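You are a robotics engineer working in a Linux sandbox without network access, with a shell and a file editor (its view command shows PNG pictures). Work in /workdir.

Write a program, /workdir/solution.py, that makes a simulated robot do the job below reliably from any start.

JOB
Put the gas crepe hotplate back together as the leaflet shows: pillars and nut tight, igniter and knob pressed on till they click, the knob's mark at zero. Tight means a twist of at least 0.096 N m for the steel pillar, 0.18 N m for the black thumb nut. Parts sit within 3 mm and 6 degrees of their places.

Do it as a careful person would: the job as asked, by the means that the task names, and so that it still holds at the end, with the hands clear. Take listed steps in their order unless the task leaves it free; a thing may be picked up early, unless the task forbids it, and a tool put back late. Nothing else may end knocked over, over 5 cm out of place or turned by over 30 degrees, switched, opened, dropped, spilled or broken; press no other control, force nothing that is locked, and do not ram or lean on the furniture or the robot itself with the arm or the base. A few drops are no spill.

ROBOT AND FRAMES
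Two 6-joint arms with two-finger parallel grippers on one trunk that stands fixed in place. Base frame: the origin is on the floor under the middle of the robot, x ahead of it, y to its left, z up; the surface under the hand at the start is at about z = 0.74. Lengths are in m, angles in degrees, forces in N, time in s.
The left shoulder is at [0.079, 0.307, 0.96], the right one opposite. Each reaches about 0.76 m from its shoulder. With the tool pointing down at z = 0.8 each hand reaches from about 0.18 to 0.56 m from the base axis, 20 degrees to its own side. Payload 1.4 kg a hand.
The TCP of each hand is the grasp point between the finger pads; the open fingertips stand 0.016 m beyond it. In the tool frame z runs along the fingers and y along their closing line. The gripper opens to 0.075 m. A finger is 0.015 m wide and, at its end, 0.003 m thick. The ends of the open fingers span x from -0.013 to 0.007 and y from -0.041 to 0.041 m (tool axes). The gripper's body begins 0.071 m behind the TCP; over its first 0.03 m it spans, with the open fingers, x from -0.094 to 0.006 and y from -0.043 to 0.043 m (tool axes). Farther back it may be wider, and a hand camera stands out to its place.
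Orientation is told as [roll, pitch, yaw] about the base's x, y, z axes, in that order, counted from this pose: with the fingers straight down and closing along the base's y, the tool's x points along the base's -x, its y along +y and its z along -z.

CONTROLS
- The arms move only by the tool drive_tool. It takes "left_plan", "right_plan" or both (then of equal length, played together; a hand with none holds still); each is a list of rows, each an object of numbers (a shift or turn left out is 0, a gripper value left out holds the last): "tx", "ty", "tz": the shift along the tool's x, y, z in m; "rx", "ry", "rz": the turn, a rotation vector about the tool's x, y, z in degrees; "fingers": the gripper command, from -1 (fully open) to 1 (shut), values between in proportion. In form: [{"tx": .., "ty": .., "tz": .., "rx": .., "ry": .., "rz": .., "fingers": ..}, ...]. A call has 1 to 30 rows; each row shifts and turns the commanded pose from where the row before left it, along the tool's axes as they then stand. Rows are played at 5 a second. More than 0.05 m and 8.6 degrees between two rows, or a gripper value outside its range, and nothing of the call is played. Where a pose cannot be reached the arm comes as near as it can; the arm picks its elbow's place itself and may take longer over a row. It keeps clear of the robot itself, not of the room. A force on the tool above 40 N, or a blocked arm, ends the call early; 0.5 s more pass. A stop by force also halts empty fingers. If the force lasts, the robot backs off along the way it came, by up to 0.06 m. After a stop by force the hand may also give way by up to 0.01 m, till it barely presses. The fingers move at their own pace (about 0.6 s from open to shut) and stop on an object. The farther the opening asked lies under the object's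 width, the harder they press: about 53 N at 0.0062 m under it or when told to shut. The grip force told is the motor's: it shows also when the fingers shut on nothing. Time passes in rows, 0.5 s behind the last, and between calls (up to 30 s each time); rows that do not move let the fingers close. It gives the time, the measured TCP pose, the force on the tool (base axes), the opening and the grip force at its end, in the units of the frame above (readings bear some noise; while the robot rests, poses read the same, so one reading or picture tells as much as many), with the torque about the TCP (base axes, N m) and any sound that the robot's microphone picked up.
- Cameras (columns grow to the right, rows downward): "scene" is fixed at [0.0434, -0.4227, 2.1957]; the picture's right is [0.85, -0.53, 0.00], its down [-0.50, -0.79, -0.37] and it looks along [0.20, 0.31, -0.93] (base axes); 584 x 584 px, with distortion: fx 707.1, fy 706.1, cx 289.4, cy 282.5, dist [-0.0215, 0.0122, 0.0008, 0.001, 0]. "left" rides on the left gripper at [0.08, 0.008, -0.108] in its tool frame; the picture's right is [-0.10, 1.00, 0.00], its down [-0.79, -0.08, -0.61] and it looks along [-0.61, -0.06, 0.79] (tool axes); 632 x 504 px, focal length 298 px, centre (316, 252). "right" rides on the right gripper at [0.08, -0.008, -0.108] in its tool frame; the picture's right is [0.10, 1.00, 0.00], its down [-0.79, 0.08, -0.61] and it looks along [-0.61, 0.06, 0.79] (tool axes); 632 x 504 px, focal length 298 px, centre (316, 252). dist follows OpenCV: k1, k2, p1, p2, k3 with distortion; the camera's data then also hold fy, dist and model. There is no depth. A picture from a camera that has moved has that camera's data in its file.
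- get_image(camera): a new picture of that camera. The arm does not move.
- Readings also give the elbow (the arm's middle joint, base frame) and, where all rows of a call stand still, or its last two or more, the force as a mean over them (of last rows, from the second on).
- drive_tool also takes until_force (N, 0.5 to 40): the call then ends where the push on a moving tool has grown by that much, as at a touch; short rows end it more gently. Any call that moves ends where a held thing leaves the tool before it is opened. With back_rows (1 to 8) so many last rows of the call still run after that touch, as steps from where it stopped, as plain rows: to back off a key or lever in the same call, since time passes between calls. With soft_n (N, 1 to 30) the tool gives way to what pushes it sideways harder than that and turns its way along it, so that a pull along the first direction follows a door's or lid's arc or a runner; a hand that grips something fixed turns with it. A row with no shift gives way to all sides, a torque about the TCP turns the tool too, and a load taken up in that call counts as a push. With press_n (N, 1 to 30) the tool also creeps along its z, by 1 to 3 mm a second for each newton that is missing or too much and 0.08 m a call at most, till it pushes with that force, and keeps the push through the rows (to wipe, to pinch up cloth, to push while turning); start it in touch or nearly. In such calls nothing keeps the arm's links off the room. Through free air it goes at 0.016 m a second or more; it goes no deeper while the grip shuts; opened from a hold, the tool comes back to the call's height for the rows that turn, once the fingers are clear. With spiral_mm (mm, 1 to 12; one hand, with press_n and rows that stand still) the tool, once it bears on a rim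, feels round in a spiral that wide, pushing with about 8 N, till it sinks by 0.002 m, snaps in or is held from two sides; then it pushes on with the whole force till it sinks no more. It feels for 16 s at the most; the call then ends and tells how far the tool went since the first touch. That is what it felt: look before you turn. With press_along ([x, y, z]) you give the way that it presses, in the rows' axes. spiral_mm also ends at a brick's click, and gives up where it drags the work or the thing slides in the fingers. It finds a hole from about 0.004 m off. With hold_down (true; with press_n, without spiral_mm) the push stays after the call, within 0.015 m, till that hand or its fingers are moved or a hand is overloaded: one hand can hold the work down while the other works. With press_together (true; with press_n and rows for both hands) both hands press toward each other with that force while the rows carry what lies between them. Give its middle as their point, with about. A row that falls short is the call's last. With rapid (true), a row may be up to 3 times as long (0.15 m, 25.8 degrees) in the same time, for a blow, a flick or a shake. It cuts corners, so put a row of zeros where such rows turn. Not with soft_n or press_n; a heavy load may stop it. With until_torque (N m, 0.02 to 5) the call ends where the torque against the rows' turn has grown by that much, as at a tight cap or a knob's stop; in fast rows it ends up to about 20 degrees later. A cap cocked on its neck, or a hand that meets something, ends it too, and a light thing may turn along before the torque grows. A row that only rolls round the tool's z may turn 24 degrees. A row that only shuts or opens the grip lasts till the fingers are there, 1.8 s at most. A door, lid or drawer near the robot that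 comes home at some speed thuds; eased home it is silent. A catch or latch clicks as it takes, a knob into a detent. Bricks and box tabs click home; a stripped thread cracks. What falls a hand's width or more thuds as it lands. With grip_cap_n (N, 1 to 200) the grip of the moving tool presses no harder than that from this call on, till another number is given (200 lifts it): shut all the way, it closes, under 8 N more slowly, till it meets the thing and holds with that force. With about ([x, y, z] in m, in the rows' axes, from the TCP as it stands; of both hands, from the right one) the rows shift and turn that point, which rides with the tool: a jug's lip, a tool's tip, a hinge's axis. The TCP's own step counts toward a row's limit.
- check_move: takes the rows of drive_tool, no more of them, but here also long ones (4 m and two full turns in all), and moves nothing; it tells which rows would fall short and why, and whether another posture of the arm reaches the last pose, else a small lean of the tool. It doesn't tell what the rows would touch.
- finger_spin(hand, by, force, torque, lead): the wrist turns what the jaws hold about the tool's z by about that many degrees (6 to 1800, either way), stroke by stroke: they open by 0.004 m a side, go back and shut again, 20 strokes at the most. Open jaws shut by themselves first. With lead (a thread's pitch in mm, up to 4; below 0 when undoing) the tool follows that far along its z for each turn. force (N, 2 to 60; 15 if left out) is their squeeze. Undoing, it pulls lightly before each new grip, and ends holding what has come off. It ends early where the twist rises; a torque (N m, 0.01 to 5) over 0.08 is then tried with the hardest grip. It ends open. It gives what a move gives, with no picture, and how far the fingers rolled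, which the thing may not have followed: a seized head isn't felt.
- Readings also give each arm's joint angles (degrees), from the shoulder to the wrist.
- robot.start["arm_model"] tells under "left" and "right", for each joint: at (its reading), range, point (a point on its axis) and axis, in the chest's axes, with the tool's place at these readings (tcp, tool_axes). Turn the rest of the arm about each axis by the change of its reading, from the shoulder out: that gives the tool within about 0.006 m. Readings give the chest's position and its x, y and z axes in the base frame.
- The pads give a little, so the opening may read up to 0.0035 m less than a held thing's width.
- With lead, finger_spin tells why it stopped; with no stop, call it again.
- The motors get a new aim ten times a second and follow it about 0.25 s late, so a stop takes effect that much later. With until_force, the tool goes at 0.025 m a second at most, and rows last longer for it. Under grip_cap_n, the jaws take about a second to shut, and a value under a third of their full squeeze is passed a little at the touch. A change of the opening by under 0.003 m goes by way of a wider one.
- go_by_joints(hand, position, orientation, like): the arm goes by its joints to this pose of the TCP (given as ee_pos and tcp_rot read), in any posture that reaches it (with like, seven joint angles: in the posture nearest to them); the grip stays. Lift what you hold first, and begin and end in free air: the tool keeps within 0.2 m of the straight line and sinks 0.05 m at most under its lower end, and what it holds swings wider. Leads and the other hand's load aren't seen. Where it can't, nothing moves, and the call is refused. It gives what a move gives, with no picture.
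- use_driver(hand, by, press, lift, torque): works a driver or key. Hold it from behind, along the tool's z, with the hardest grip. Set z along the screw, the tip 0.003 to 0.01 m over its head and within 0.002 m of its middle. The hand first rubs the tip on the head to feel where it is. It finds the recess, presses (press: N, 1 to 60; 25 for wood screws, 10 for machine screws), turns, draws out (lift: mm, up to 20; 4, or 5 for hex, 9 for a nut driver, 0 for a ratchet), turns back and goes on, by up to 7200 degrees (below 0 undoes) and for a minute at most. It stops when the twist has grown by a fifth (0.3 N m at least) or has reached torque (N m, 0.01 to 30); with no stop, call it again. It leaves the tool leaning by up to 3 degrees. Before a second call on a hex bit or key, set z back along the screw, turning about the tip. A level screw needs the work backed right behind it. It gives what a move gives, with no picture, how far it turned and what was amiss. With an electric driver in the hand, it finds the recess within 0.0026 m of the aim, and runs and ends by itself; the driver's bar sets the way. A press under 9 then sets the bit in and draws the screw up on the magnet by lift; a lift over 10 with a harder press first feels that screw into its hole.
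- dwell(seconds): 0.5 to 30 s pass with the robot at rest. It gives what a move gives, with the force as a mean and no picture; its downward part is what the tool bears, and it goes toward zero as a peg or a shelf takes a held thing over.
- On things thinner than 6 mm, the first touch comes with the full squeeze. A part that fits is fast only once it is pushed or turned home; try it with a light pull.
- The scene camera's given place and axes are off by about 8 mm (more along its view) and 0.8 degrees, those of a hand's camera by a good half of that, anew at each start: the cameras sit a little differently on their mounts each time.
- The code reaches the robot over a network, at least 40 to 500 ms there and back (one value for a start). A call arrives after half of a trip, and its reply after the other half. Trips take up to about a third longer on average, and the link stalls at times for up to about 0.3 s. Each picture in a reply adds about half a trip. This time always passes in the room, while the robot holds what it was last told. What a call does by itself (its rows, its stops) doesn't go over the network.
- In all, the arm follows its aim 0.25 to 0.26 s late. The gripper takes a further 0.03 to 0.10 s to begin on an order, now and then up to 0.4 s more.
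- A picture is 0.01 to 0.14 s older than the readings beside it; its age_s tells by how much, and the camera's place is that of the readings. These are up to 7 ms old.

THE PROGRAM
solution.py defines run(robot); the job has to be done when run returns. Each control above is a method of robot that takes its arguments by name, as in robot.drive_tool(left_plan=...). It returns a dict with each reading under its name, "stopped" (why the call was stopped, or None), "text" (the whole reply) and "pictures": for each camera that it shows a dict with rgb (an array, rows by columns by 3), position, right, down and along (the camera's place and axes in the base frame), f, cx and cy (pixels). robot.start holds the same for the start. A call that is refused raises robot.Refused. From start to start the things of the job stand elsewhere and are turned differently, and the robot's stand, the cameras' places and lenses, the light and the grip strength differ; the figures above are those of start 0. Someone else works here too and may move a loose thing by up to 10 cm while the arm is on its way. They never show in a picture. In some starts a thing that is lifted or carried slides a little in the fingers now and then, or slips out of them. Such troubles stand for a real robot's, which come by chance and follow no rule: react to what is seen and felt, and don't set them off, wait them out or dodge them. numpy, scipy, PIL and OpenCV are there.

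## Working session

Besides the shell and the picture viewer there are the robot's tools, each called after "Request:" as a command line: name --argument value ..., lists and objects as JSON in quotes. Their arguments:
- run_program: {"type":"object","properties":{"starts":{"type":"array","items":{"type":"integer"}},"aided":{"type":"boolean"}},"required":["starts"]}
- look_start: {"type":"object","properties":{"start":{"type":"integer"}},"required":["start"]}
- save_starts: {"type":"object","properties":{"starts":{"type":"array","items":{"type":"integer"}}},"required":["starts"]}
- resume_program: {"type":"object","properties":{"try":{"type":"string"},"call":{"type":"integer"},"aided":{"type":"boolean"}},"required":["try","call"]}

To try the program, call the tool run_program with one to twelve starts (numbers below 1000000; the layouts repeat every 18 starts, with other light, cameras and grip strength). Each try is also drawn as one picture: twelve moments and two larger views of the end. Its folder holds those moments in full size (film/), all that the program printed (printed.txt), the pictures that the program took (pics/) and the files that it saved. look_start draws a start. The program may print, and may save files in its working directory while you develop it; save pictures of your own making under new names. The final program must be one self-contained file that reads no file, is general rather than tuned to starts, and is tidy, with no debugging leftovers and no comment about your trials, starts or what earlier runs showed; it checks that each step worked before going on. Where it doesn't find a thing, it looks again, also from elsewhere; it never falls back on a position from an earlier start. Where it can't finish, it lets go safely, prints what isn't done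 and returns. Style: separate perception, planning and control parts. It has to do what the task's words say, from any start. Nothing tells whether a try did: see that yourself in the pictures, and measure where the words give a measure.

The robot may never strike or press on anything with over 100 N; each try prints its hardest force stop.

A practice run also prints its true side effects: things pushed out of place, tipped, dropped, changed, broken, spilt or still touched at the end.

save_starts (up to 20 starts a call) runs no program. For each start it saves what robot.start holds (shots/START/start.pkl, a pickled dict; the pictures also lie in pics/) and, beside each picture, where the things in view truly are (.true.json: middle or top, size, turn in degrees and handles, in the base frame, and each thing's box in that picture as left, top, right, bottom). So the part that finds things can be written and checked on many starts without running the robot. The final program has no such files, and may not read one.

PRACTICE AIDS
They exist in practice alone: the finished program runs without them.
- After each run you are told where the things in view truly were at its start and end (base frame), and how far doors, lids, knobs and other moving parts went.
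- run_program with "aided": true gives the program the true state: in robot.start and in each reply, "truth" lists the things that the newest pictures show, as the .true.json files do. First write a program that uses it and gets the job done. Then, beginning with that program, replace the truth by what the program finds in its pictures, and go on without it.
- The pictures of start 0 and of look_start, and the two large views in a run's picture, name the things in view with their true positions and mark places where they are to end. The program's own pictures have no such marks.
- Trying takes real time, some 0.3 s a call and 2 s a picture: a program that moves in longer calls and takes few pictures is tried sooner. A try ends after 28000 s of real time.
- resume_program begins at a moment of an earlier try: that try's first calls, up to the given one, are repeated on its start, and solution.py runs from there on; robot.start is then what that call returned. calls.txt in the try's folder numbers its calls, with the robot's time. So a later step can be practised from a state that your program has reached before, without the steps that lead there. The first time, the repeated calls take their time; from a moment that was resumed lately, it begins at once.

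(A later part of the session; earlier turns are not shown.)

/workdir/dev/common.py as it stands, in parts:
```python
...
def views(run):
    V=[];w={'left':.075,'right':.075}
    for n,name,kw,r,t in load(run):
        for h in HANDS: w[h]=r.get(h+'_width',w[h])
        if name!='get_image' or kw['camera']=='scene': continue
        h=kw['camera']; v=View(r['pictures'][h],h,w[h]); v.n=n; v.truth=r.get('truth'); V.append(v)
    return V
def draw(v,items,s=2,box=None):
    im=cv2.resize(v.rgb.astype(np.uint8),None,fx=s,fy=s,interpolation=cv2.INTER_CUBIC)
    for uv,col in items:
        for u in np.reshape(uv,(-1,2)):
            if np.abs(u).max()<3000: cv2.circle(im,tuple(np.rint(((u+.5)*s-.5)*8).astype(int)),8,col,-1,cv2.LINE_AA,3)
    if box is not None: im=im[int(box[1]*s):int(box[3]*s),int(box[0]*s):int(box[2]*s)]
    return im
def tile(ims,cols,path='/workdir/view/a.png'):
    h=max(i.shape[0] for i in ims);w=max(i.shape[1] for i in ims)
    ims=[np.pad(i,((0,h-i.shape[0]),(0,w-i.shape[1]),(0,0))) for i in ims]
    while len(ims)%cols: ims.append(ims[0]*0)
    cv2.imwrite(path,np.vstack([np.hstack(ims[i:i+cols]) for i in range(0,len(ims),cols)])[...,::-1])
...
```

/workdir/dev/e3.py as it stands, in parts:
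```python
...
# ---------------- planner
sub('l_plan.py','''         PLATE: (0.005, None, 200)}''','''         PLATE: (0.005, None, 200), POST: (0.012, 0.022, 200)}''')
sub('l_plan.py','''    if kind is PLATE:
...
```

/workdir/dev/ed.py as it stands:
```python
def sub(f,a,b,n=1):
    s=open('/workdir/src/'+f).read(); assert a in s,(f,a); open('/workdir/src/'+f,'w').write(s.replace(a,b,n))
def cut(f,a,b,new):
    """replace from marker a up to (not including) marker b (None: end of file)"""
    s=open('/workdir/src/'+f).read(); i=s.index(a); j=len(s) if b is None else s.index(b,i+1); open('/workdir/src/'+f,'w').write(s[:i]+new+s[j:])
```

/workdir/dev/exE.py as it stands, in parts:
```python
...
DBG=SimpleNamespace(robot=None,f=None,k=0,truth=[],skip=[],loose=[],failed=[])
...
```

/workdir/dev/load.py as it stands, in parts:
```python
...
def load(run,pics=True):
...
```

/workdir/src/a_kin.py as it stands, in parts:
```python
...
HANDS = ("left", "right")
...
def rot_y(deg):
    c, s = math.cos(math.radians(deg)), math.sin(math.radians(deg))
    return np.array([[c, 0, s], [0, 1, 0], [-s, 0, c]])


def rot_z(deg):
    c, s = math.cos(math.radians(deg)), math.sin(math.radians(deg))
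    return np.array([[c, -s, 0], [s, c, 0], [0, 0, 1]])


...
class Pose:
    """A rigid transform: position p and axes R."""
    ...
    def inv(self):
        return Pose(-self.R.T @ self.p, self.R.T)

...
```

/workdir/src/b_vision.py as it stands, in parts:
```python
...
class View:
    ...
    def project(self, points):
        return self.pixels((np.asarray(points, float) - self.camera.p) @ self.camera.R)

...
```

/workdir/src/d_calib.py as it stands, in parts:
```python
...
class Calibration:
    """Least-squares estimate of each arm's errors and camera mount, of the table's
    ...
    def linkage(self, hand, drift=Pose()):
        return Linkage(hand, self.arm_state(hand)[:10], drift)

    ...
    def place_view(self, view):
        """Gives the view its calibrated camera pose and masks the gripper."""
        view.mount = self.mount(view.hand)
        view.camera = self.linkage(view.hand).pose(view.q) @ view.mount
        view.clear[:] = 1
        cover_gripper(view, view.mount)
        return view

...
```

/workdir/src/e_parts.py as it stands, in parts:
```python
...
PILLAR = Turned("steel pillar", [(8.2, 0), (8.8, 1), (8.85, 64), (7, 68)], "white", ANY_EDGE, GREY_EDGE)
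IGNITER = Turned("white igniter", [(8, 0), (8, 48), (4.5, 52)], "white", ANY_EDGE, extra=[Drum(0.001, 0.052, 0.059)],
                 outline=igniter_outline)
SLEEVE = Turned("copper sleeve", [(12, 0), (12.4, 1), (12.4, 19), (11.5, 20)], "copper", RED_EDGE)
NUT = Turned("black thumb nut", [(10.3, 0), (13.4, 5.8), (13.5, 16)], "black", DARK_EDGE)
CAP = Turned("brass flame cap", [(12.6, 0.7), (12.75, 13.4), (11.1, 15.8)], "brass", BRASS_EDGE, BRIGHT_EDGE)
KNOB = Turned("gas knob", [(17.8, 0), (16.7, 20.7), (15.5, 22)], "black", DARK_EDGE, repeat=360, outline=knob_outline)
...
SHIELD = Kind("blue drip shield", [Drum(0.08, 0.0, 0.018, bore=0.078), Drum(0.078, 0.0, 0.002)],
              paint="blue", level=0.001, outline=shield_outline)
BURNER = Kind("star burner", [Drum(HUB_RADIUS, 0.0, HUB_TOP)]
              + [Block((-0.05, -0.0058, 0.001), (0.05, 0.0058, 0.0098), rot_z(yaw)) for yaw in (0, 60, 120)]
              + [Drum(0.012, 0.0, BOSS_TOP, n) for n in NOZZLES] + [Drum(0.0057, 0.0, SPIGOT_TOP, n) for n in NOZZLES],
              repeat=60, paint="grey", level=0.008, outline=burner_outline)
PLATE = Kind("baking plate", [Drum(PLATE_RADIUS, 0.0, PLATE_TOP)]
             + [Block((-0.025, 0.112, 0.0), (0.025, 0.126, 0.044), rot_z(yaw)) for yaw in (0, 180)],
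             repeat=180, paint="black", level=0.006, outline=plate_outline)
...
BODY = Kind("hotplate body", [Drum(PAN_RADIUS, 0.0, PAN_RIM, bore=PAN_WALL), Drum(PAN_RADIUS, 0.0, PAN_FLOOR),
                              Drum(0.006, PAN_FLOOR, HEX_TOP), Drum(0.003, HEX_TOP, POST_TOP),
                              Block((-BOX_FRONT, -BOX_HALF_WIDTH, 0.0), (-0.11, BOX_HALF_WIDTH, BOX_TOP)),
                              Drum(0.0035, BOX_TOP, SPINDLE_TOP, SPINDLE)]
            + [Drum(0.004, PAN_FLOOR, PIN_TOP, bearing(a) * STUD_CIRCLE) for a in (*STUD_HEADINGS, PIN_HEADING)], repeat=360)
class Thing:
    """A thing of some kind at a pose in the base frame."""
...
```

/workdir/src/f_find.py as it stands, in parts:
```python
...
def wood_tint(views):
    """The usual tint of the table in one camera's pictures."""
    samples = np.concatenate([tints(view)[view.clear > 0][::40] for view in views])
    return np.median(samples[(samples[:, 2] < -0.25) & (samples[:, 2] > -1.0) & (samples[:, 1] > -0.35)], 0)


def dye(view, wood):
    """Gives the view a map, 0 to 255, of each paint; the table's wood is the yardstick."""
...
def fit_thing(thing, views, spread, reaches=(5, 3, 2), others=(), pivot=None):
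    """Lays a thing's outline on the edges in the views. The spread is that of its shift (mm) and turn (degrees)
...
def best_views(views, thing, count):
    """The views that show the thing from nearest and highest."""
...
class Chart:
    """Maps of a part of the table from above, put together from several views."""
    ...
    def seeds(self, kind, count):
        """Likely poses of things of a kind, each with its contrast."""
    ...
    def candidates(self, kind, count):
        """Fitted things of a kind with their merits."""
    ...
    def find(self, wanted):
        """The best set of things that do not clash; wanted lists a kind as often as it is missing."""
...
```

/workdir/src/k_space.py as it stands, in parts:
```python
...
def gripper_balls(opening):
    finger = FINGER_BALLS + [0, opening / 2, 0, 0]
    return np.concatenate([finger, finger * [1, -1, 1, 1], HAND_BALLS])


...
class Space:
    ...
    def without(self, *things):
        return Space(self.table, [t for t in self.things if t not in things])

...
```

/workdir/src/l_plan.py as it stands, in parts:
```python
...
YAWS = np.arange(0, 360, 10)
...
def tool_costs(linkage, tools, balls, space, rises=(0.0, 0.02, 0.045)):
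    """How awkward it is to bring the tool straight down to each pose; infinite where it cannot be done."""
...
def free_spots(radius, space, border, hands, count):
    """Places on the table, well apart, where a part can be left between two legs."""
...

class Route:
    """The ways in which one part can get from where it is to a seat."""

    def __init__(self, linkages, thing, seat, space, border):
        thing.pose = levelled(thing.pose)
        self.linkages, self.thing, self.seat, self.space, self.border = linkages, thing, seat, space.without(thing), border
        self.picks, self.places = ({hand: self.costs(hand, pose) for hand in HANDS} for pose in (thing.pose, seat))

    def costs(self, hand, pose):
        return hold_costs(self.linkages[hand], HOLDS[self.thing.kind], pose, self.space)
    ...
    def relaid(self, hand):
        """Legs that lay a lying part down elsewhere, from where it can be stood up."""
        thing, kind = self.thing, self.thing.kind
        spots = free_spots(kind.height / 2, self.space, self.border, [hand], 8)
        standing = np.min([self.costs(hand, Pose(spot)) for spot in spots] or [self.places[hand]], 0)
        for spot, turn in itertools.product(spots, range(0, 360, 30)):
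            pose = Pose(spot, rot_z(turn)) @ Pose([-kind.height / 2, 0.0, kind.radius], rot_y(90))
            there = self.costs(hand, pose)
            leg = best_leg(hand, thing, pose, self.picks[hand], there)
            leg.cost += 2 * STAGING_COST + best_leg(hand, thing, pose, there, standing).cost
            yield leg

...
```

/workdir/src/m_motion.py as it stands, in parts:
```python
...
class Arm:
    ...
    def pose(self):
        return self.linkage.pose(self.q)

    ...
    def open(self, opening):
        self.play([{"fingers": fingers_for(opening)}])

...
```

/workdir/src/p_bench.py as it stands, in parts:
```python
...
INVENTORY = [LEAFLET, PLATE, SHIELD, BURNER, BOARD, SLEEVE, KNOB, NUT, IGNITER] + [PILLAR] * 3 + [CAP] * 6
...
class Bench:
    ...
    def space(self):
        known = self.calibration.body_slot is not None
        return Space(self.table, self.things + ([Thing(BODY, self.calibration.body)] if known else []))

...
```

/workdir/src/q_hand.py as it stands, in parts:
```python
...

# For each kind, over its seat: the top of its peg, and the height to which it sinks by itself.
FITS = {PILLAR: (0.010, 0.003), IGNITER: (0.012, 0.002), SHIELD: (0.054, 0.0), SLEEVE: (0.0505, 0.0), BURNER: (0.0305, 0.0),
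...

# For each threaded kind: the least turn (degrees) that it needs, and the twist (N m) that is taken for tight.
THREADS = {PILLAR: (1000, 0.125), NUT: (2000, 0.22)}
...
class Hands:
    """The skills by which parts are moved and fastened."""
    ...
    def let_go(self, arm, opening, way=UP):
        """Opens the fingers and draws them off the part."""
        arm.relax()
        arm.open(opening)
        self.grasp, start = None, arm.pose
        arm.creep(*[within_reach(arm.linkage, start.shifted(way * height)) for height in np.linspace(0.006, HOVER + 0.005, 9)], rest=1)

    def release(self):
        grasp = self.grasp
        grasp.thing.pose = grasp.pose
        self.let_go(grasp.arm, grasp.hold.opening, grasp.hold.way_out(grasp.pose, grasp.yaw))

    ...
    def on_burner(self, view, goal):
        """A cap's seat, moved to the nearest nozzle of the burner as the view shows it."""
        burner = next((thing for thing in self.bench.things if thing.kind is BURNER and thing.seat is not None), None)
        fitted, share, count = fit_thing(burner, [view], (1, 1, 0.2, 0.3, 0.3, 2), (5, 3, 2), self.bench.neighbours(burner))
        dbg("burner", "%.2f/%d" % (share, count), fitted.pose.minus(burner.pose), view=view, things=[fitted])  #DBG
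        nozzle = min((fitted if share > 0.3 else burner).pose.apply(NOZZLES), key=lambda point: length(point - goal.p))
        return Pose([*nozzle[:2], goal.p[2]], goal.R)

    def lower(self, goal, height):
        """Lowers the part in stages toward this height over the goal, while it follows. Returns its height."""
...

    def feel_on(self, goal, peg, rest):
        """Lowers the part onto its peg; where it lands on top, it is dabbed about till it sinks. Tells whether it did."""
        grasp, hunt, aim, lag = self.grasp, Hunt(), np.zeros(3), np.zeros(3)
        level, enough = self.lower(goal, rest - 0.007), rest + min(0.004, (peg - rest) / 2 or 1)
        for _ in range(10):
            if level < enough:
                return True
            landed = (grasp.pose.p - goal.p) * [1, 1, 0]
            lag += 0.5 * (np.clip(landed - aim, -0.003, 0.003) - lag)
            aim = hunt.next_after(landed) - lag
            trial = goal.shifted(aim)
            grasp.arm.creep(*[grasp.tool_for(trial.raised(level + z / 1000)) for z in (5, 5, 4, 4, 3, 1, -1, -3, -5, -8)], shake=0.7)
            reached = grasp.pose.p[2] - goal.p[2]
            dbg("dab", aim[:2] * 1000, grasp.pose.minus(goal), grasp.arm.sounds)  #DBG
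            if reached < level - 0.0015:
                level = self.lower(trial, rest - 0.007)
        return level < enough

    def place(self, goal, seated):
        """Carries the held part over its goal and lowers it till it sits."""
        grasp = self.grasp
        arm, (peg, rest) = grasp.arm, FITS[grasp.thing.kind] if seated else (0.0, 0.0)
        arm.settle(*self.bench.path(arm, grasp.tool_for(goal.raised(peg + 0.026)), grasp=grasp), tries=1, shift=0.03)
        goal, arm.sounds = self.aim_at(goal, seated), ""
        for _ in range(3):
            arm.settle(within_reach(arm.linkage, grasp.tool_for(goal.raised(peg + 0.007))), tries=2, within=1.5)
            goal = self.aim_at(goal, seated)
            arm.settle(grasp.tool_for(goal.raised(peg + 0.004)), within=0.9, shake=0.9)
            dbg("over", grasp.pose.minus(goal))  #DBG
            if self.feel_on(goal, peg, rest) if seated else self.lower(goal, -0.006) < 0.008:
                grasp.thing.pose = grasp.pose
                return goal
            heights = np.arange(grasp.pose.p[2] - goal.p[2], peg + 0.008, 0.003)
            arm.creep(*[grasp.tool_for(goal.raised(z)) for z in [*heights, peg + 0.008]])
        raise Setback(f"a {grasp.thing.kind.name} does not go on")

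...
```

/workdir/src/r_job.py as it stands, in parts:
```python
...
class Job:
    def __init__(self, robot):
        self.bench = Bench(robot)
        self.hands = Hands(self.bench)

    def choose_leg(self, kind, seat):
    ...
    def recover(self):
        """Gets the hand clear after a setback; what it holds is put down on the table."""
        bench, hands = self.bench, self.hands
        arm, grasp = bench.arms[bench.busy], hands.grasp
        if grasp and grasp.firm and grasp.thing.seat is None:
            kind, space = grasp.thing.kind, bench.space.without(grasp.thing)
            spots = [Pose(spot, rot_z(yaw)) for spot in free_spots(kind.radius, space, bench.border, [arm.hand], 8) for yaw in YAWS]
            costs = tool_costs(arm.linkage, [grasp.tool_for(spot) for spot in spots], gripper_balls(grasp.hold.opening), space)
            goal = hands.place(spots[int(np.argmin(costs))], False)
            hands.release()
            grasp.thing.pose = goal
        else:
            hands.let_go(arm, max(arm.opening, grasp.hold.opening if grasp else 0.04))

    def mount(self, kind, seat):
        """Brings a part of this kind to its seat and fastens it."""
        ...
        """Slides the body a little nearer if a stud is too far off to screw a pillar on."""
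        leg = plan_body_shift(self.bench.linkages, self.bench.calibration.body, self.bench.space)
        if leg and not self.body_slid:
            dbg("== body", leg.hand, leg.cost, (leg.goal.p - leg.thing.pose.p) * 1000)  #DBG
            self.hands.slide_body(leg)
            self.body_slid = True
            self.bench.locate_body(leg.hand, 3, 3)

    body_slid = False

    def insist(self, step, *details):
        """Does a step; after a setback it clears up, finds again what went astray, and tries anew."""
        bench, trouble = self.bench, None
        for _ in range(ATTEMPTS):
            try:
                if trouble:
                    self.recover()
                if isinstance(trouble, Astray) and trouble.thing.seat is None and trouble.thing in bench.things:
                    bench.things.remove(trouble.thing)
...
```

```bash
cd /workdir && cat src/head.py src/d_calib.py && cat dev/ed.py dev/pv.py dev/lg.py dev/p6.py dev/common.py dev/data.py dev/replay.py
```

```text
import itertools
import math
from types import SimpleNamespace

import cv2
import numpy as np
from scipy.spatial.transform import Rotation

# ======================================================================================
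# Perception: calibration of arms and cameras, and the pose of the hotplate's body
# ======================================================================================

NOMINAL_TABLE = 0.74
ARM_SPREAD = [0.7, 0.4, 0.5, 2.2, 2.2, 2.5, 6.0, 3.0, 0.2, 0.2]
MOUNT_SPREAD = [4.0, 3.0, 5.0, 0.4, 0.4, 0.3]
PICTURE_SPREAD = np.array([0.55, 0.6, 0.4, 0.11, 0.11, 0.12])


class Calibration:
    """Least-squares estimate of each arm's errors and camera mount, of the table's
    height, and of the body's place. The body gets new unknowns whenever it may have moved.
    Lengths in the state are in mm, angles in degrees."""

    SLOT = {"left": 0, "right": 16}
    TABLE = 32

    def __init__(self):
        self.x = np.zeros(33)
        self.terms = []
        self.covariance = None
        self.body_slot = None
        self.bare = True
        spread = np.r_[ARM_SPREAD, MOUNT_SPREAD, ARM_SPREAD, MOUNT_SPREAD, 2.0]
        self.add(np.arange(33), lambda x: x / spread)

    def add(self, slots, residual):
        self.terms.append(SimpleNamespace(slots=np.asarray(slots), residual=residual, J=None, r=None))
        self.solve()

    def solve(self, afresh=False):
        """One Gauss-Newton step; terms keep their linearisation unless afresh."""
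        H, b = np.zeros((len(self.x),) * 2), np.zeros(len(self.x))
        for term in self.terms:
            x = self.x[term.slots]
            if term.J is None or afresh:
                r = term.residual(x)
                term.J = np.stack([(term.residual(x + d) - r) / 0.01 for d in np.eye(len(x)) * 0.01], 1)
                term.r = r - term.J @ x
            H[np.ix_(term.slots, term.slots)] += term.J.T @ term.J
            b[term.slots] += term.J.T @ term.r
        self.covariance = np.linalg.inv(H)
        self.x = -self.covariance @ b

    def arm_state(self, hand):
        return self.x[self.SLOT[hand]:self.SLOT[hand] + 16]

    def linkage(self, hand, drift=Pose()):
        return Linkage(hand, self.arm_state(hand)[:10], drift)

    def mount(self, hand):
        return MOUNT[hand].nudged(self.arm_state(hand)[10:])

    @property
    def table(self):
        return NOMINAL_TABLE + self.x[self.TABLE] / 1000

    @staticmethod
    def body_pose(table, place):
        return Pose([place[0] / 1000, place[1] / 1000, NOMINAL_TABLE + table / 1000], rot_z(place[2]))

    @property
    def body(self):
        return self.body_pose(self.x[self.TABLE], self.x[self.body_slot:self.body_slot + 3])

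    def put_body(self, pose, shift, turn):
        """The body now stands near this pose, within shift mm and turn degrees."""
        mean = np.array([pose.p[0] * 1000, pose.p[1] * 1000, pose.yaw])
        self.body_slot = len(self.x)
        self.x = np.r_[self.x, mean]
        self.add(self.body_slot + np.arange(3), lambda x: (x - mean) / [shift, shift, turn])

    def loosen_body(self, shift, turn):
        """The body may have been nudged by about shift mm and turn degrees."""
        old, self.body_slot = self.body_slot, len(self.x)
        self.x = np.r_[self.x, self.x[old:old + 3]]
        self.add(np.r_[old:old + 3, self.body_slot:self.body_slot + 3],
                 lambda x: (x[3:] - x[:3]) / [shift, shift, turn])

    def place_view(self, view):
        """Gives the view its calibrated camera pose and masks the gripper."""
        view.mount = self.mount(view.hand)
        view.camera = self.linkage(view.hand).pose(view.q) @ view.mount
        view.clear[:] = 1
        cover_gripper(view, view.mount)
        return view

    def learn_mount(self, views):
        """Measures where the camera sits from the fingers' outline in views of one empty hand."""
        hand = views[0].hand
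        for view in views:
            view.clear[:] = 1
        sights = [(view, lambda eye, w=view.opening: finger_outline(w), lambda x: MOUNT[hand].nudged(x).inv())
                  for view in views]
        guesses = [[x, y, z, 0, 0, 0] for x, y, z in itertools.product((-4, 4), (-3, 3), (-6, 6))]
        fits = [fit_edges(sights[:2], guess, 0, MOUNT_SPREAD, (16, 10, 6, 4, 2)) for guess in guesses]
        x, information, agree, count = fit_edges(sights, max(fits, key=lambda f: f[2])[0], 0, MOUNT_SPREAD, (4, 3, 2))
        if agree > 0.6 * count:
            weights = self.weights(information, np.array([0.6, 0.4, 0.6, 0.3, 0.3, 0.2]))
            self.add(self.SLOT[hand] + np.arange(10, 16), lambda mount: weights @ (mount - x))
        for view in views:
            self.place_view(view)
        return agree > 0.6 * count

    @staticmethod
    def weights(information, noise):
        covariance = np.linalg.inv(information + np.eye(6) * 1e-4) + np.diag(noise ** 2)
        return np.linalg.cholesky(np.linalg.inv(covariance)).T

    def view_slots(self, hand):
        return np.r_[self.SLOT[hand]:self.SLOT[hand] + 16, self.TABLE, self.body_slot:self.body_slot + 3]

    def camera_on_body(self, hand, q, x):
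        """The camera in the body's frame, drawn back to the stated TCP so that turns pivot there."""
        camera = Linkage(hand, x[:10]).pose(q) @ MOUNT[hand].nudged(x[10:16])
        return self.body_pose(x[16], x[17:]).inv() @ camera @ MOUNT[hand].inv()

    def expectation(self, view):
        """Where the view's camera should be on the body, and the covariance of that."""
        slots = self.view_slots(view.hand)
        x = self.x[slots]
        expected = self.camera_on_body(view.hand, view.q, x)
        J = np.stack([self.camera_on_body(view.hand, view.q, x + d).minus(expected) / 0.01
                      for d in np.eye(len(x)) * 0.01], 1)
        return expected, J @ self.covariance[np.ix_(slots, slots)] @ J.T + np.diag(PICTURE_SPREAD ** 2)

    def sight_body(self, view, learn=True, slack=0.0):
        """Fits the body in a view and corrects the view's camera pose. Tells whether it fitted.

        Slack is an extra uncertainty, in mm and half as many degrees, as under a load."""
        hand = view.hand
        expected, covariance = self.expectation(view)
        root = np.linalg.cholesky(covariance + np.diag([1, 1, 1, 0.25, 0.25, 0.25]) * slack ** 2)

        def place(z):
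            return (expected.nudged(root @ z) @ MOUNT[hand]).inv()

        def pan(eye):
            return pan_outline(eye, self.bare)

        def whole(eye):
            return pan(eye) + box_outline(eye)

        z, unit_spread = np.zeros(6), np.full(6, 1.5)
        rim = rim_outline().points[::10]
        doubt = max(np.abs(view.pixels(place(d).apply(rim)) - view.pixels(place(z).apply(rim))).mean() for d in np.eye(6))
        if doubt > 2.0:
            z = self.search_body(view, place, pan, doubt)
        z, information, agree, count = fit_edges([(view, whole, place)], z, 0, unit_spread, (4, 3, 2, 2), 0.5)
        if agree < max(25 if self.bare else 13, 0.45 * count) or length(z) > 7:
            return False
        measured = expected.nudged(root @ z)
        if learn:
            inverse_root = np.linalg.inv(root)
            weights = self.weights(inverse_root.T @ information @ inverse_root, PICTURE_SPREAD)
            q = view.q
            self.add(self.view_slots(hand), lambda x: weights @ self.camera_on_body(hand, q, x).minus(measured))
        view.camera = self.body @ measured @ MOUNT[hand]
        return True

    @staticmethod
    def search_body(view, place, pan, doubt):
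        """A wide search: first the round pan, then its turn from the red box."""
        guesses = np.random.default_rng(0).normal(size=(int(np.clip(doubt ** 2 * 6, 100, 2500)), 6)) * 1.3
        eye = place(np.zeros(6)).inv().p
        width = 4 if doubt > 6 else 2
        scores = placement_scores(view, pan(eye) + box_outline(eye), [place(z) for z in guesses], width)
        reaches = (12, 8, 5, 3) if doubt > 6 else (6, 4, 3)
        fits = [fit_edges([(view, pan, place)], guesses[i], 0, np.full(6, 1.5), reaches) for i in np.argsort(-scores)[:4]]
        z, information = max(fits, key=lambda f: f[2] - 0.2 * f[0] @ f[0])[:2]
        loosest = np.linalg.eigh(information)[1][:, 0]
        turns = [z + loosest * (t - z @ loosest) for t in np.linspace(-4, 4, 81)]
        box = box_outline(place(z).inv().p)
        scores = placement_scores(view, box, [place(t) for t in turns], 1.5) - np.linspace(-4, 4, 81) ** 2 * 0.004
        return turns[int(np.argmax(scores))]

def sub(f,a,b,n=1):
    s=open('/workdir/src/'+f).read(); assert a in s,(f,a); open('/workdir/src/'+f,'w').write(s.replace(a,b,n))
def cut(f,a,b,new):
    """replace from marker a up to (not including) marker b (None: end of file)"""
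    s=open('/workdir/src/'+f).read(); i=s.index(a); j=len(s) if b is None else s.index(b,i+1); open('/workdir/src/'+f,'w').write(s[:i]+new+s[j:])
import sys,glob,cv2,numpy as np
# pv.py cols scale run:k[:x0,y0,x1,y1] ...
cols,sc=int(sys.argv[1]),float(sys.argv[2]); ims=[]
for a in sys.argv[3:]:
    p=a.split(':'); d=sorted(glob.glob('/workdir/runs/*_start'+p[0]) if '_' not in p[0] else glob.glob('/workdir/runs/'+p[0]))[-1]
    for k in p[1].split(','):
        im=cv2.imread(d+'/dbg/%03d.jpg'%int(k))
        if len(p)>2: x0,y0,x1,y1=map(int,p[2].split(',')); im=im[2*y0:2*y1,2*x0:2*x1]
        im=cv2.resize(im,None,fx=sc/2,fy=sc/2,interpolation=cv2.INTER_AREA); cv2.putText(im,p[0]+':'+k,(3,14),0,.5,(0,255,255),1); ims.append(im)
h=max(i.shape[0] for i in ims);w=max(i.shape[1] for i in ims)
ims=[np.pad(i,((0,h-i.shape[0]),(0,w-i.shape[1]),(0,0))) for i in ims]
while len(ims)%cols: ims.append(ims[0]*0)
cv2.imwrite('/workdir/view/a.png',np.vstack([np.hstack(ims[i:i+cols]) for i in range(0,len(ims),cols)]))
import sys
from load import *
L=load(sys.argv[1],False); a,b=map(int,sys.argv[2].split('-')); h=sys.argv[3]
for n,name,kw,r,t in L:
    if a<=n<=b and name=='drive_tool':
        rows=kw.get(h+'_plan')
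        if rows: print(n,'%.1f'%r['time_s'],len(rows),'q',r[h+'_joint angles'],'F',r[h+'_wrist_force'],r[h+'_moment'],'w %.1f'%(1000*r[h+'_width']),(r['stopped'] or '')[:60],r.get('heard',''))
from data import *
import time
NAMES={'steel pillar':PILLAR,'white igniter':IGNITER,'copper sleeve':SLEEVE,'black thumb nut':NUT,'brass flame cap':CAP,'gas knob':KNOB,'blue drip shield':SHIELD,'star burner':BURNER,'baking plate':PLATE,'peg board':BOARD}
def prep(s):
    V,b,T=survey_data(s)
    for h in HANDS:
        W=[v for v in V if v.hand==h]; w=wood_tint(W)
        for v in W: dye(v,w)
    tb=[t for t in T if t['name']=='hotplate body'][0]
    Rt=rot_z(tb['yaw']+90); true_body=Pose(np.r_[tb['centre'][:2],.74]+Rt@[.0185,0,0],Rt)
    G=b@true_body.inv()
    for t in T: t['c']=G.apply(t['centre'])
    return V,b,T
ALL=[LEAFLET,PLATE,SHIELD,BURNER,BOARD]+[CAP]*6+[SLEEVE,KNOB,NUT]+[PILLAR]*3+[IGNITER]
if __name__=='__main__':
  for s in map(int,sys.argv[1:]):
    V,b,T=prep(s); t0=time.time()
    C=Chart(V,b.p[2],b.p,np.array([.33,.64]),[Thing(BODY,b)])
    F=C.find(ALL); o=[]
    for th in F:
        d=min([(length((t['c']-th.middle)),t['name']) for t in T if NAMES.get(t['name']) is th.kind],default=(-.001,''))
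        o.append('%s %.2f%s[%.0f]'%(th.kind.name.split()[-1][:3],th.merit,'L' if th.pose.tilt>45 else 'b' if th.pose.p[2]>b.p[2]+.006 else '',d[0]*1000))
    print(s,len(F),' '.join(o),'time %.0f'%(time.time()-t0),flush=True)
    import pickle; pickle.dump((b.p,b.R,[(t.kind.name,t.pose.p,t.pose.R) for t in F]),open(f'/workdir/runs/015_start{s}/found.pkl','wb'))
import sys,glob
for _f in ['head.py']+sorted(x.split('/')[-1] for x in glob.glob('/workdir/src/[a-y]_*.py')):
    exec(compile(open('/workdir/src/'+_f).read(),'/workdir/src/'+_f,'exec'))
from load import load
np.set_printoptions(precision=4,suppress=True,linewidth=170)
def views(run):
    V=[];w={'left':.075,'right':.075}
    for n,name,kw,r,t in load(run):
        for h in HANDS: w[h]=r.get(h+'_width',w[h])
        if name!='get_image' or kw['camera']=='scene': continue
        h=kw['camera']; v=View(r['pictures'][h],h,w[h]); v.n=n; v.truth=r.get('truth'); V.append(v)
    return V
def draw(v,items,s=2,box=None):
    im=cv2.resize(v.rgb.astype(np.uint8),None,fx=s,fy=s,interpolation=cv2.INTER_CUBIC)
    for uv,col in items:
        for u in np.reshape(uv,(-1,2)):
            if np.abs(u).max()<3000: cv2.circle(im,tuple(np.rint(((u+.5)*s-.5)*8).astype(int)),8,col,-1,cv2.LINE_AA,3)
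    if box is not None: im=im[int(box[1]*s):int(box[3]*s),int(box[0]*s):int(box[2]*s)]
    return im
def tile(ims,cols,path='/workdir/view/a.png'):
    h=max(i.shape[0] for i in ims);w=max(i.shape[1] for i in ims)
    ims=[np.pad(i,((0,h-i.shape[0]),(0,w-i.shape[1]),(0,0))) for i in ims]
    while len(ims)%cols: ims.append(ims[0]*0)
    cv2.imwrite(path,np.vstack([np.hstack(ims[i:i+cols]) for i in range(0,len(ims),cols)])[...,::-1])
def ortho_img(v,pose,x0,x1,y0,y1,z,res=.00025):
    """top view: rows = +x downward, cols = +y"""
    X,Y=np.meshgrid(np.arange(x0,x1,res),np.arange(y0,y1,res),indexing='ij')
    return v.sample(v.project(pose.apply(np.stack([X,Y,0*X+z],-1))),v.rgb).astype(np.uint8)
def plot(curves,xr,yr,size=200):
    im=np.full((size,size,3),255,np.uint8); f=lambda x,y:np.c_[(np.array(x)-xr[0])/(xr[1]-xr[0])*size,(yr[1]-np.array(y))/(yr[1]-yr[0])*size].astype(np.int32)
    cv2.rectangle(im,(0,0),(size-1,size-1),(0,0,0))
    for x,y,c in curves: cv2.polylines(im,[f(x,y)],False,c,1,cv2.LINE_AA)
    return im
def calibrated(run,hands=('left',),count=5):
    V=views(run); C=Calibration(); first=True
    for h in hands:
        W=[v for v in V if v.hand==h][:count]; C.learn_mount(W)
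        if first: C.put_body(Pose(find_red_box(W[0],C.table)+[.145,0,0]),15,6); first=False
        for v in W: C.place_view(v); C.sight_body(v); C.solve(True)
    return C
def find_red_box(v,t): return max(red_patches(v,t),key=lambda p:-abs(p[1]))
def dbg(*a,**k): print(*[np.round(x,2).tolist() if isinstance(x,list) else x for x in a])
from common import *
import pickle,os
from lay import things as shot_things
RUNS=[36,38,39,41,43,44,45,48,49,50,51,52]
def survey_data(s,run='015'):
    name=f'{run}_start{s}'; V=views(name); f=f'/workdir/runs/{name}/cams.pkl'
    if not os.path.exists(f):
        C=Calibration(); out={}
        for h in HANDS:
            W=[v for v in V if v.hand==h][:5]; C.learn_mount(W)
            if C.body_slot is None: C.put_body(find_body(W[:2],C.table),15,6)
            for v in W: ok=C.sight_body(C.place_view(v)); C.solve(True); out[v.n]=ok
        print(s,out.values())
        for v in V:
            C.place_view(v)
        pickle.dump(([(v.camera.p,v.camera.R,v.mount.p,v.mount.R) for v in V],C.body.p,C.body.R),open(f,'wb'))
    cams,bp,bR=pickle.load(open(f,'rb'))
    for v,(p,R,mp,mR) in zip(V,cams): v.camera=Pose(p,R); v.mount=Pose(mp,mR); cover_gripper(v,v.mount)
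    T={(t['name'],tuple(np.round(t['centre'],2))):t for t in shot_things(s%18)}
    TT=[]
    for t in list(T.values())+[t for v in V for t in (v.truth or [])]:
        if not any(u['name']==t['name'] and length(np.subtract(u['centre'],t['centre']))<.005 for u in TT): TT.append(t)
    return V,Pose(bp,bR),TT
if __name__=='__main__':
    ims=[]
    for s in RUNS:
        V,b,T=survey_data(s)
        X,Y=np.meshgrid(np.arange(-.33,.4,.002),np.arange(-.65,.62,.002),indexing='ij'); P=b.apply(np.stack([X,Y,0*X],-1))
        st=[]
        for v in V:
            uv=v.project(P); im=v.sample(uv,v.rgb); ok=v.shows(uv)&(length(v.camera.p-b.p)<2)&(np.linalg.norm(P-v.camera.p,axis=-1)<.55); im[~ok]=np.nan; st.append(im)
        st=np.array(st); w=np.array([np.linalg.norm(P-v.camera.p,axis=-1)/(v.camera.p[2]-b.p[2]) for v in V]); w[np.isnan(st[...,0])]=99
        m=np.nan_to_num(np.take_along_axis(st,w.argmin(0)[None,...,None],0)[0]).astype(np.uint8); ims.append(m)
    tile(ims,3)
import sys,os,glob,time
def replay(run,upto=10**9,src=None):
    d=glob.glob('/workdir/runs/'+run)[0]; G={'__name__':'x'}
    exec(compile(open(src or d+'/solution.py').read(),'sol','exec'),G)
    class Stop(BaseException): pass
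    class Fake:
        start={}; Refused=type('Refused',(Exception,),{})
        def __getattr__(s,n):
            def f(**k): raise Stop()
            return f
    os.makedirs('/tmp/rp',exist_ok=True); os.chdir('/tmp/rp')
    import pickle
    n=0
    with open(d+'/log.pkl','rb') as f:
        while True:
            try: n=pickle.load(f)[0]
            except Exception: break
    robot=G['DBG'].robot=G['Rec'](Fake(),d+'/log.pkl',min(n,upto)); G['DBG'].f=open('trace.txt','w')
    job=G['Job'](robot)
    try: job.work()
    except (Stop,Exception) as e: print('ended',repr(e),robot.n)
    return G,job
```

```bash
cd /workdir/dev && cat > /tmp/e1.py <<'EOF'
from ed import *
cut('q_hand.py','# For each kind, over its seat:','# For each threaded kind','''# For each kind, over its seat: the top of its peg, and a height that it gets under only by going on.
FITS = {PILLAR: (0.010, 0.0065), IGNITER: (0.012, 0.006), SHIELD: (0.054, 0.004), SLEEVE: (0.0505, 0.004), BURNER: (0.0305, 0.004),
        NUT: (0.012, 0.008), CAP: (0.009, 0.004), PLATE: (0.007, 0.007), KNOB: (0.012, 0.006)}

''')
sub('q_hand.py','def feel_on(self, goal, peg, rest):','def feel_on(self, goal, enough):')
sub('q_hand.py','''        level, enough = self.lower(goal, rest - 0.007), rest + min(0.004, (peg - rest) / 2 or 1)
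''','''        level = self.lower(goal, enough - 0.011)
''')
sub('q_hand.py','level = self.lower(trial, rest - 0.007)','level = self.lower(trial, enough - 0.011)')
sub('q_hand.py','arm, (peg, rest) = grasp.arm, FITS','arm, (peg, enough) = grasp.arm, FITS')
sub('q_hand.py','self.feel_on(goal, peg, rest) if','self.feel_on(goal, enough) if')
sub('q_hand.py','''        fitted, share, count = fit_thing(burner, [view]''','''        if burner is None: return goal  #DBG
        fitted, share, count = fit_thing(burner, [view]''')
# put-down poses
sub('l_plan.py','''class Route:
''','''def laid(kind, spot, turn):
    """The pose of a long part that lies on its side over a spot."""
    return Pose(spot, rot_z(turn)) @ Pose([-kind.height / 2, 0.0, kind.radius], rot_y(90))


def plan_put_down(linkage, kind, in_tool, opening, space, border):
    """A free place on the table for a held part, standing if that can be done; None if there is none."""
    standing = [Pose(spot, rot_z(yaw)) for spot in free_spots(kind.radius, space, border, [linkage.hand], 8) for yaw in YAWS]
    lying = [laid(kind, spot, yaw) @ Pose(R=rot_z(roll)) for spot in free_spots(kind.height / 2, space, border, [linkage.hand], 4)
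             for yaw in YAWS[::3] for roll in YAWS if kind in (PILLAR, IGNITER)]
    for poses in filter(None, (standing, lying)):
        costs = tool_costs(linkage, [pose @ in_tool.inv() for pose in poses], gripper_balls(opening), space)
        if np.isfinite(costs.min()):
            return poses[int(np.argmin(costs))]
    return None


class Route:
''')
sub('l_plan.py','''            pose = Pose(spot, rot_z(turn)) @ Pose([-kind.height / 2, 0.0, kind.radius], rot_y(90))
''','''            pose = laid(kind, spot, turn)
''')
cut('r_job.py','        if grasp and grasp.firm and grasp.thing.seat is None:','    def mount(','''        goal = grasp and grasp.firm and grasp.thing.seat is None and plan_put_down(
            arm.linkage, grasp.thing.kind, grasp.in_tool, grasp.hold.opening, bench.space.without(grasp.thing), bench.border)
        if goal:
            hands.place(goal, False)
            hands.release()
            grasp.thing.pose = goal
        else:
            hands.let_go(arm, max(arm.opening, grasp.hold.opening if grasp else 0.04))

''')
sub('r_job.py','''
    body_slid = False
''','')
sub('r_job.py','''        self.hands = Hands(self.bench)
''','''        self.hands, self.body_slid = Hands(self.bench), False
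''')
EOF
python3 /tmp/e1.py; grep -n "__bool__\|__len__" ../src/a_kin.py; sed -n 1,110p ../src/a_kin.py; ls ../runs/018_start107
```

```text
# ======================================================================================
# Geometry and kinematics
# ======================================================================================

UP = np.array([0.0, 0.0, 1.0])
TOOL_DOWN = np.diag([-1.0, 1.0, -1.0])
HANDS = ("left", "right")
SIDE = {"left": 1.0, "right": -1.0}
OTHER = {"left": "right", "right": "left"}
JOINT_RANGE = np.array([[-148, 173], [-88, 118], [2, 175], [-88, 88], [2, 178], [-118, 118]], float)
UPPER_ARM = 0.264
FOREARM = np.array([0.245, 0.0, 0.06])
FOREARM_LENGTH = float(np.linalg.norm(FOREARM))
FOREARM_BEND = math.degrees(math.atan2(FOREARM[2], FOREARM[0]))
WRIST_LINK = 0.074
WRIST_TO_TCP = np.array([0.044, 0.0, 0.1664])
MAX_OPENING = 0.075


def rot_x(deg):
    c, s = math.cos(math.radians(deg)), math.sin(math.radians(deg))
    return np.array([[1, 0, 0], [0, c, -s], [0, s, c]])


def rot_y(deg):
    c, s = math.cos(math.radians(deg)), math.sin(math.radians(deg))
    return np.array([[c, 0, s], [0, 1, 0], [-s, 0, c]])


def rot_z(deg):
    c, s = math.cos(math.radians(deg)), math.sin(math.radians(deg))
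    return np.array([[c, -s, 0], [s, c, 0], [0, 0, 1]])


def rot_vec(deg):
    """Rotation matrix of a rotation vector given in degrees."""
    return cv2.Rodrigues(np.radians(np.asarray(deg, float)))[0]


def vec_of(R):
    """Rotation vector, in degrees, of a rotation matrix."""
    return np.degrees(Rotation.from_matrix(R).as_rotvec())


def unit(v):
    v = np.asarray(v, float)
    return v / np.maximum(np.linalg.norm(v, axis=-1, keepdims=True), 1e-12)


def length(v):
    return float(np.linalg.norm(v))


def wrap(deg, period=360.0):
    return (deg + period / 2) % period - period / 2


def heading(v):
    return math.degrees(math.atan2(v[1], v[0]))


def bearing(deg):
    return np.array([math.cos(math.radians(deg)), math.sin(math.radians(deg)), 0.0])


def angle_between(a, b):
    return math.degrees(math.acos(float(np.clip(unit(a) @ unit(b), -1, 1))))


def turn_onto(a, b):
    """The smallest rotation that takes direction a to direction b."""
    return rot_vec(unit(np.cross(a, b)) * angle_between(a, b))


class Pose:
    """A rigid transform: position p and axes R."""

    def __init__(self, p=(0.0, 0.0, 0.0), R=None):
        self.p = np.array(p, float)
        self.R = np.eye(3) if R is None else np.array(R, float)

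    def __matmul__(self, other):
        return Pose(self.p + self.R @ other.p, self.R @ other.R)

    def inv(self):
        return Pose(-self.R.T @ self.p, self.R.T)

    def apply(self, points):
        return np.asarray(points, float) @ self.R.T + self.p

    def shifted(self, by):
        return Pose(self.p + by, self.R)

    def raised(self, by):
        return Pose(self.p + UP * by, self.R)

    def turned(self, R, about):
        return Pose(about + R @ (self.p - about), R @ self.R)

    def nudged(self, x):
        """Shifted by x[:3] (mm) and turned by x[3:] (degrees), both in the parent's axes."""
        return Pose(self.p + np.asarray(x[:3]) / 1000, rot_vec(x[3:6]) @ self.R)

    def minus(self, other):
        """The nudge that leads from other to this pose."""
        return np.r_[(self.p - other.p) * 1000, vec_of(self.R @ other.R.T)]

    def blend(self, other, t):
        return self.nudged(other.minus(self) * t)

calls.txt
dbg
film
film.png
found.pkl
log.pkl
pics
printed.txt
solution.py
trace.txtTraceback (most recent call last):
  File "/tmp/e1.py", line 1, in <module>
    from ed import *
ModuleNotFoundError: No module named 'ed'
```

```bash
cd /workdir/dev && PYTHONPATH=. python3 /tmp/e1.py && grep -n "chart\|survey\|search\|!!" ../runs/018_start107/trace.txt | head -20; cat > p17.py <<'EOF'
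from p6 import *
import pickle
def data(name):
    V=views(name)
    d=pickle.load(open(f'/workdir/runs/{name}/found.pkl','rb')); C=Calibration(); C.x=d[4]; C.body_slot=33
    return V,Pose(d[0],d[1]),C,d
if __name__=='__main__':
    V,b,C,d=data(sys.argv[1]); V=V[:32]
    for v in V: C.place_view(v)
    for h in HANDS:
        W=[v for v in V if v.hand==h]; w=wood_tint(W)
        for v in W: dye(v,w)
    T=[t for v in V for t in v.truth if t['name']=='black thumb nut']; print(T[0]['centre'],b.p)
    ch=Chart(V,b.p[2],b.p,np.array([.36,.66]),[Thing(BODY,b)])
    F=ch.find(INVENTORY); print([(t.kind.name[-3:],round(t.merit,2)) for t in F])
    c=np.array(T[0]['centre']); n=Thing(NUT,Pose([c[0],c[1],b.p[2]]))
    ims=[]
    for v in best_views(V,n,5):
        u=v.project(c[None])[0]; box=(u[0]-40,u[1]-40,u[0]+40,u[1]+40)
        ims.append(draw(v,[],3,np.maximum(box,0)))
    tile(ims,5)
    for paint in ('black','grey'):
        NUT.paint=paint; ch.known=[t for t in ch.known if t.kind is not NUT]
        print(paint,[(np.round(s.pose.p,3),round(c,2)) for s,c in ch.seeds(NUT,4)],[(np.round(t.pose.p,3),round(t.merit,2)) for t in ch.candidates(NUT,4)])
EOF
OMP_NUM_THREADS=1 python3 p17.py 018_start107
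```

```text
1:82 167s survey 17 table 742.3 [546.2 -86.2 742.3] 2.5 lea 0.50 pla 0.69 shi 0.38 bur 0.52 boa 0.58 sle 0.45 kno 0.49 ign 0.59 pil 0.55 pil 0.52 pil 0.48 cap 0.70 cap 0.66 cap 0.54 cap 0.54 cap 0.54 cap 0.44 
5:86 207s !! a blue drip shield is not where it was 
6:95 230s search blue drip shield 0.13 [ 620.4 -440.9  742.3] 0.0 0.441563557206559 
64:176 468s !! not seen 
65:176 468s !! no black thumb nut is within reach 
[0.609, -0.541, 0.748] [ 0.5462 -0.0862  0.7423]
[('let', 0.5), ('ate', 0.69), ('eld', 0.48), ('ner', 0.54), ('ard', 0.58), ('eve', 0.45), ('nob', 0.49), ('nut', 0.41), ('ter', 0.59), ('lar', 0.55), ('lar', 0.52), ('lar', 0.48), ('cap', 0.7), ('cap', 0.44), ('cap', 0.43), ('cap', 0.4), ('cap', 0.37), ('cap', 0.36)]
black [(array([ 0.596, -0.544,  0.742]), 0.51), (array([ 0.892, -0.684,  0.742]), 0.23), (array([ 0.814, -0.672,  0.742]), 0.17), (array([0.504, 0.522, 0.742]), 0.17)] [(array([ 0.598, -0.547,  0.742]), 0.41)]
grey [(array([ 0.598, -0.548,  0.742]), 0.71), (array([0.854, 0.402, 0.742]), 0.48), (array([ 0.786, -0.006,  0.742]), 0.41), (array([0.838, 0.404, 0.742]), 0.41)] [(array([ 0.598, -0.547,  0.742]), 0.48)]
```

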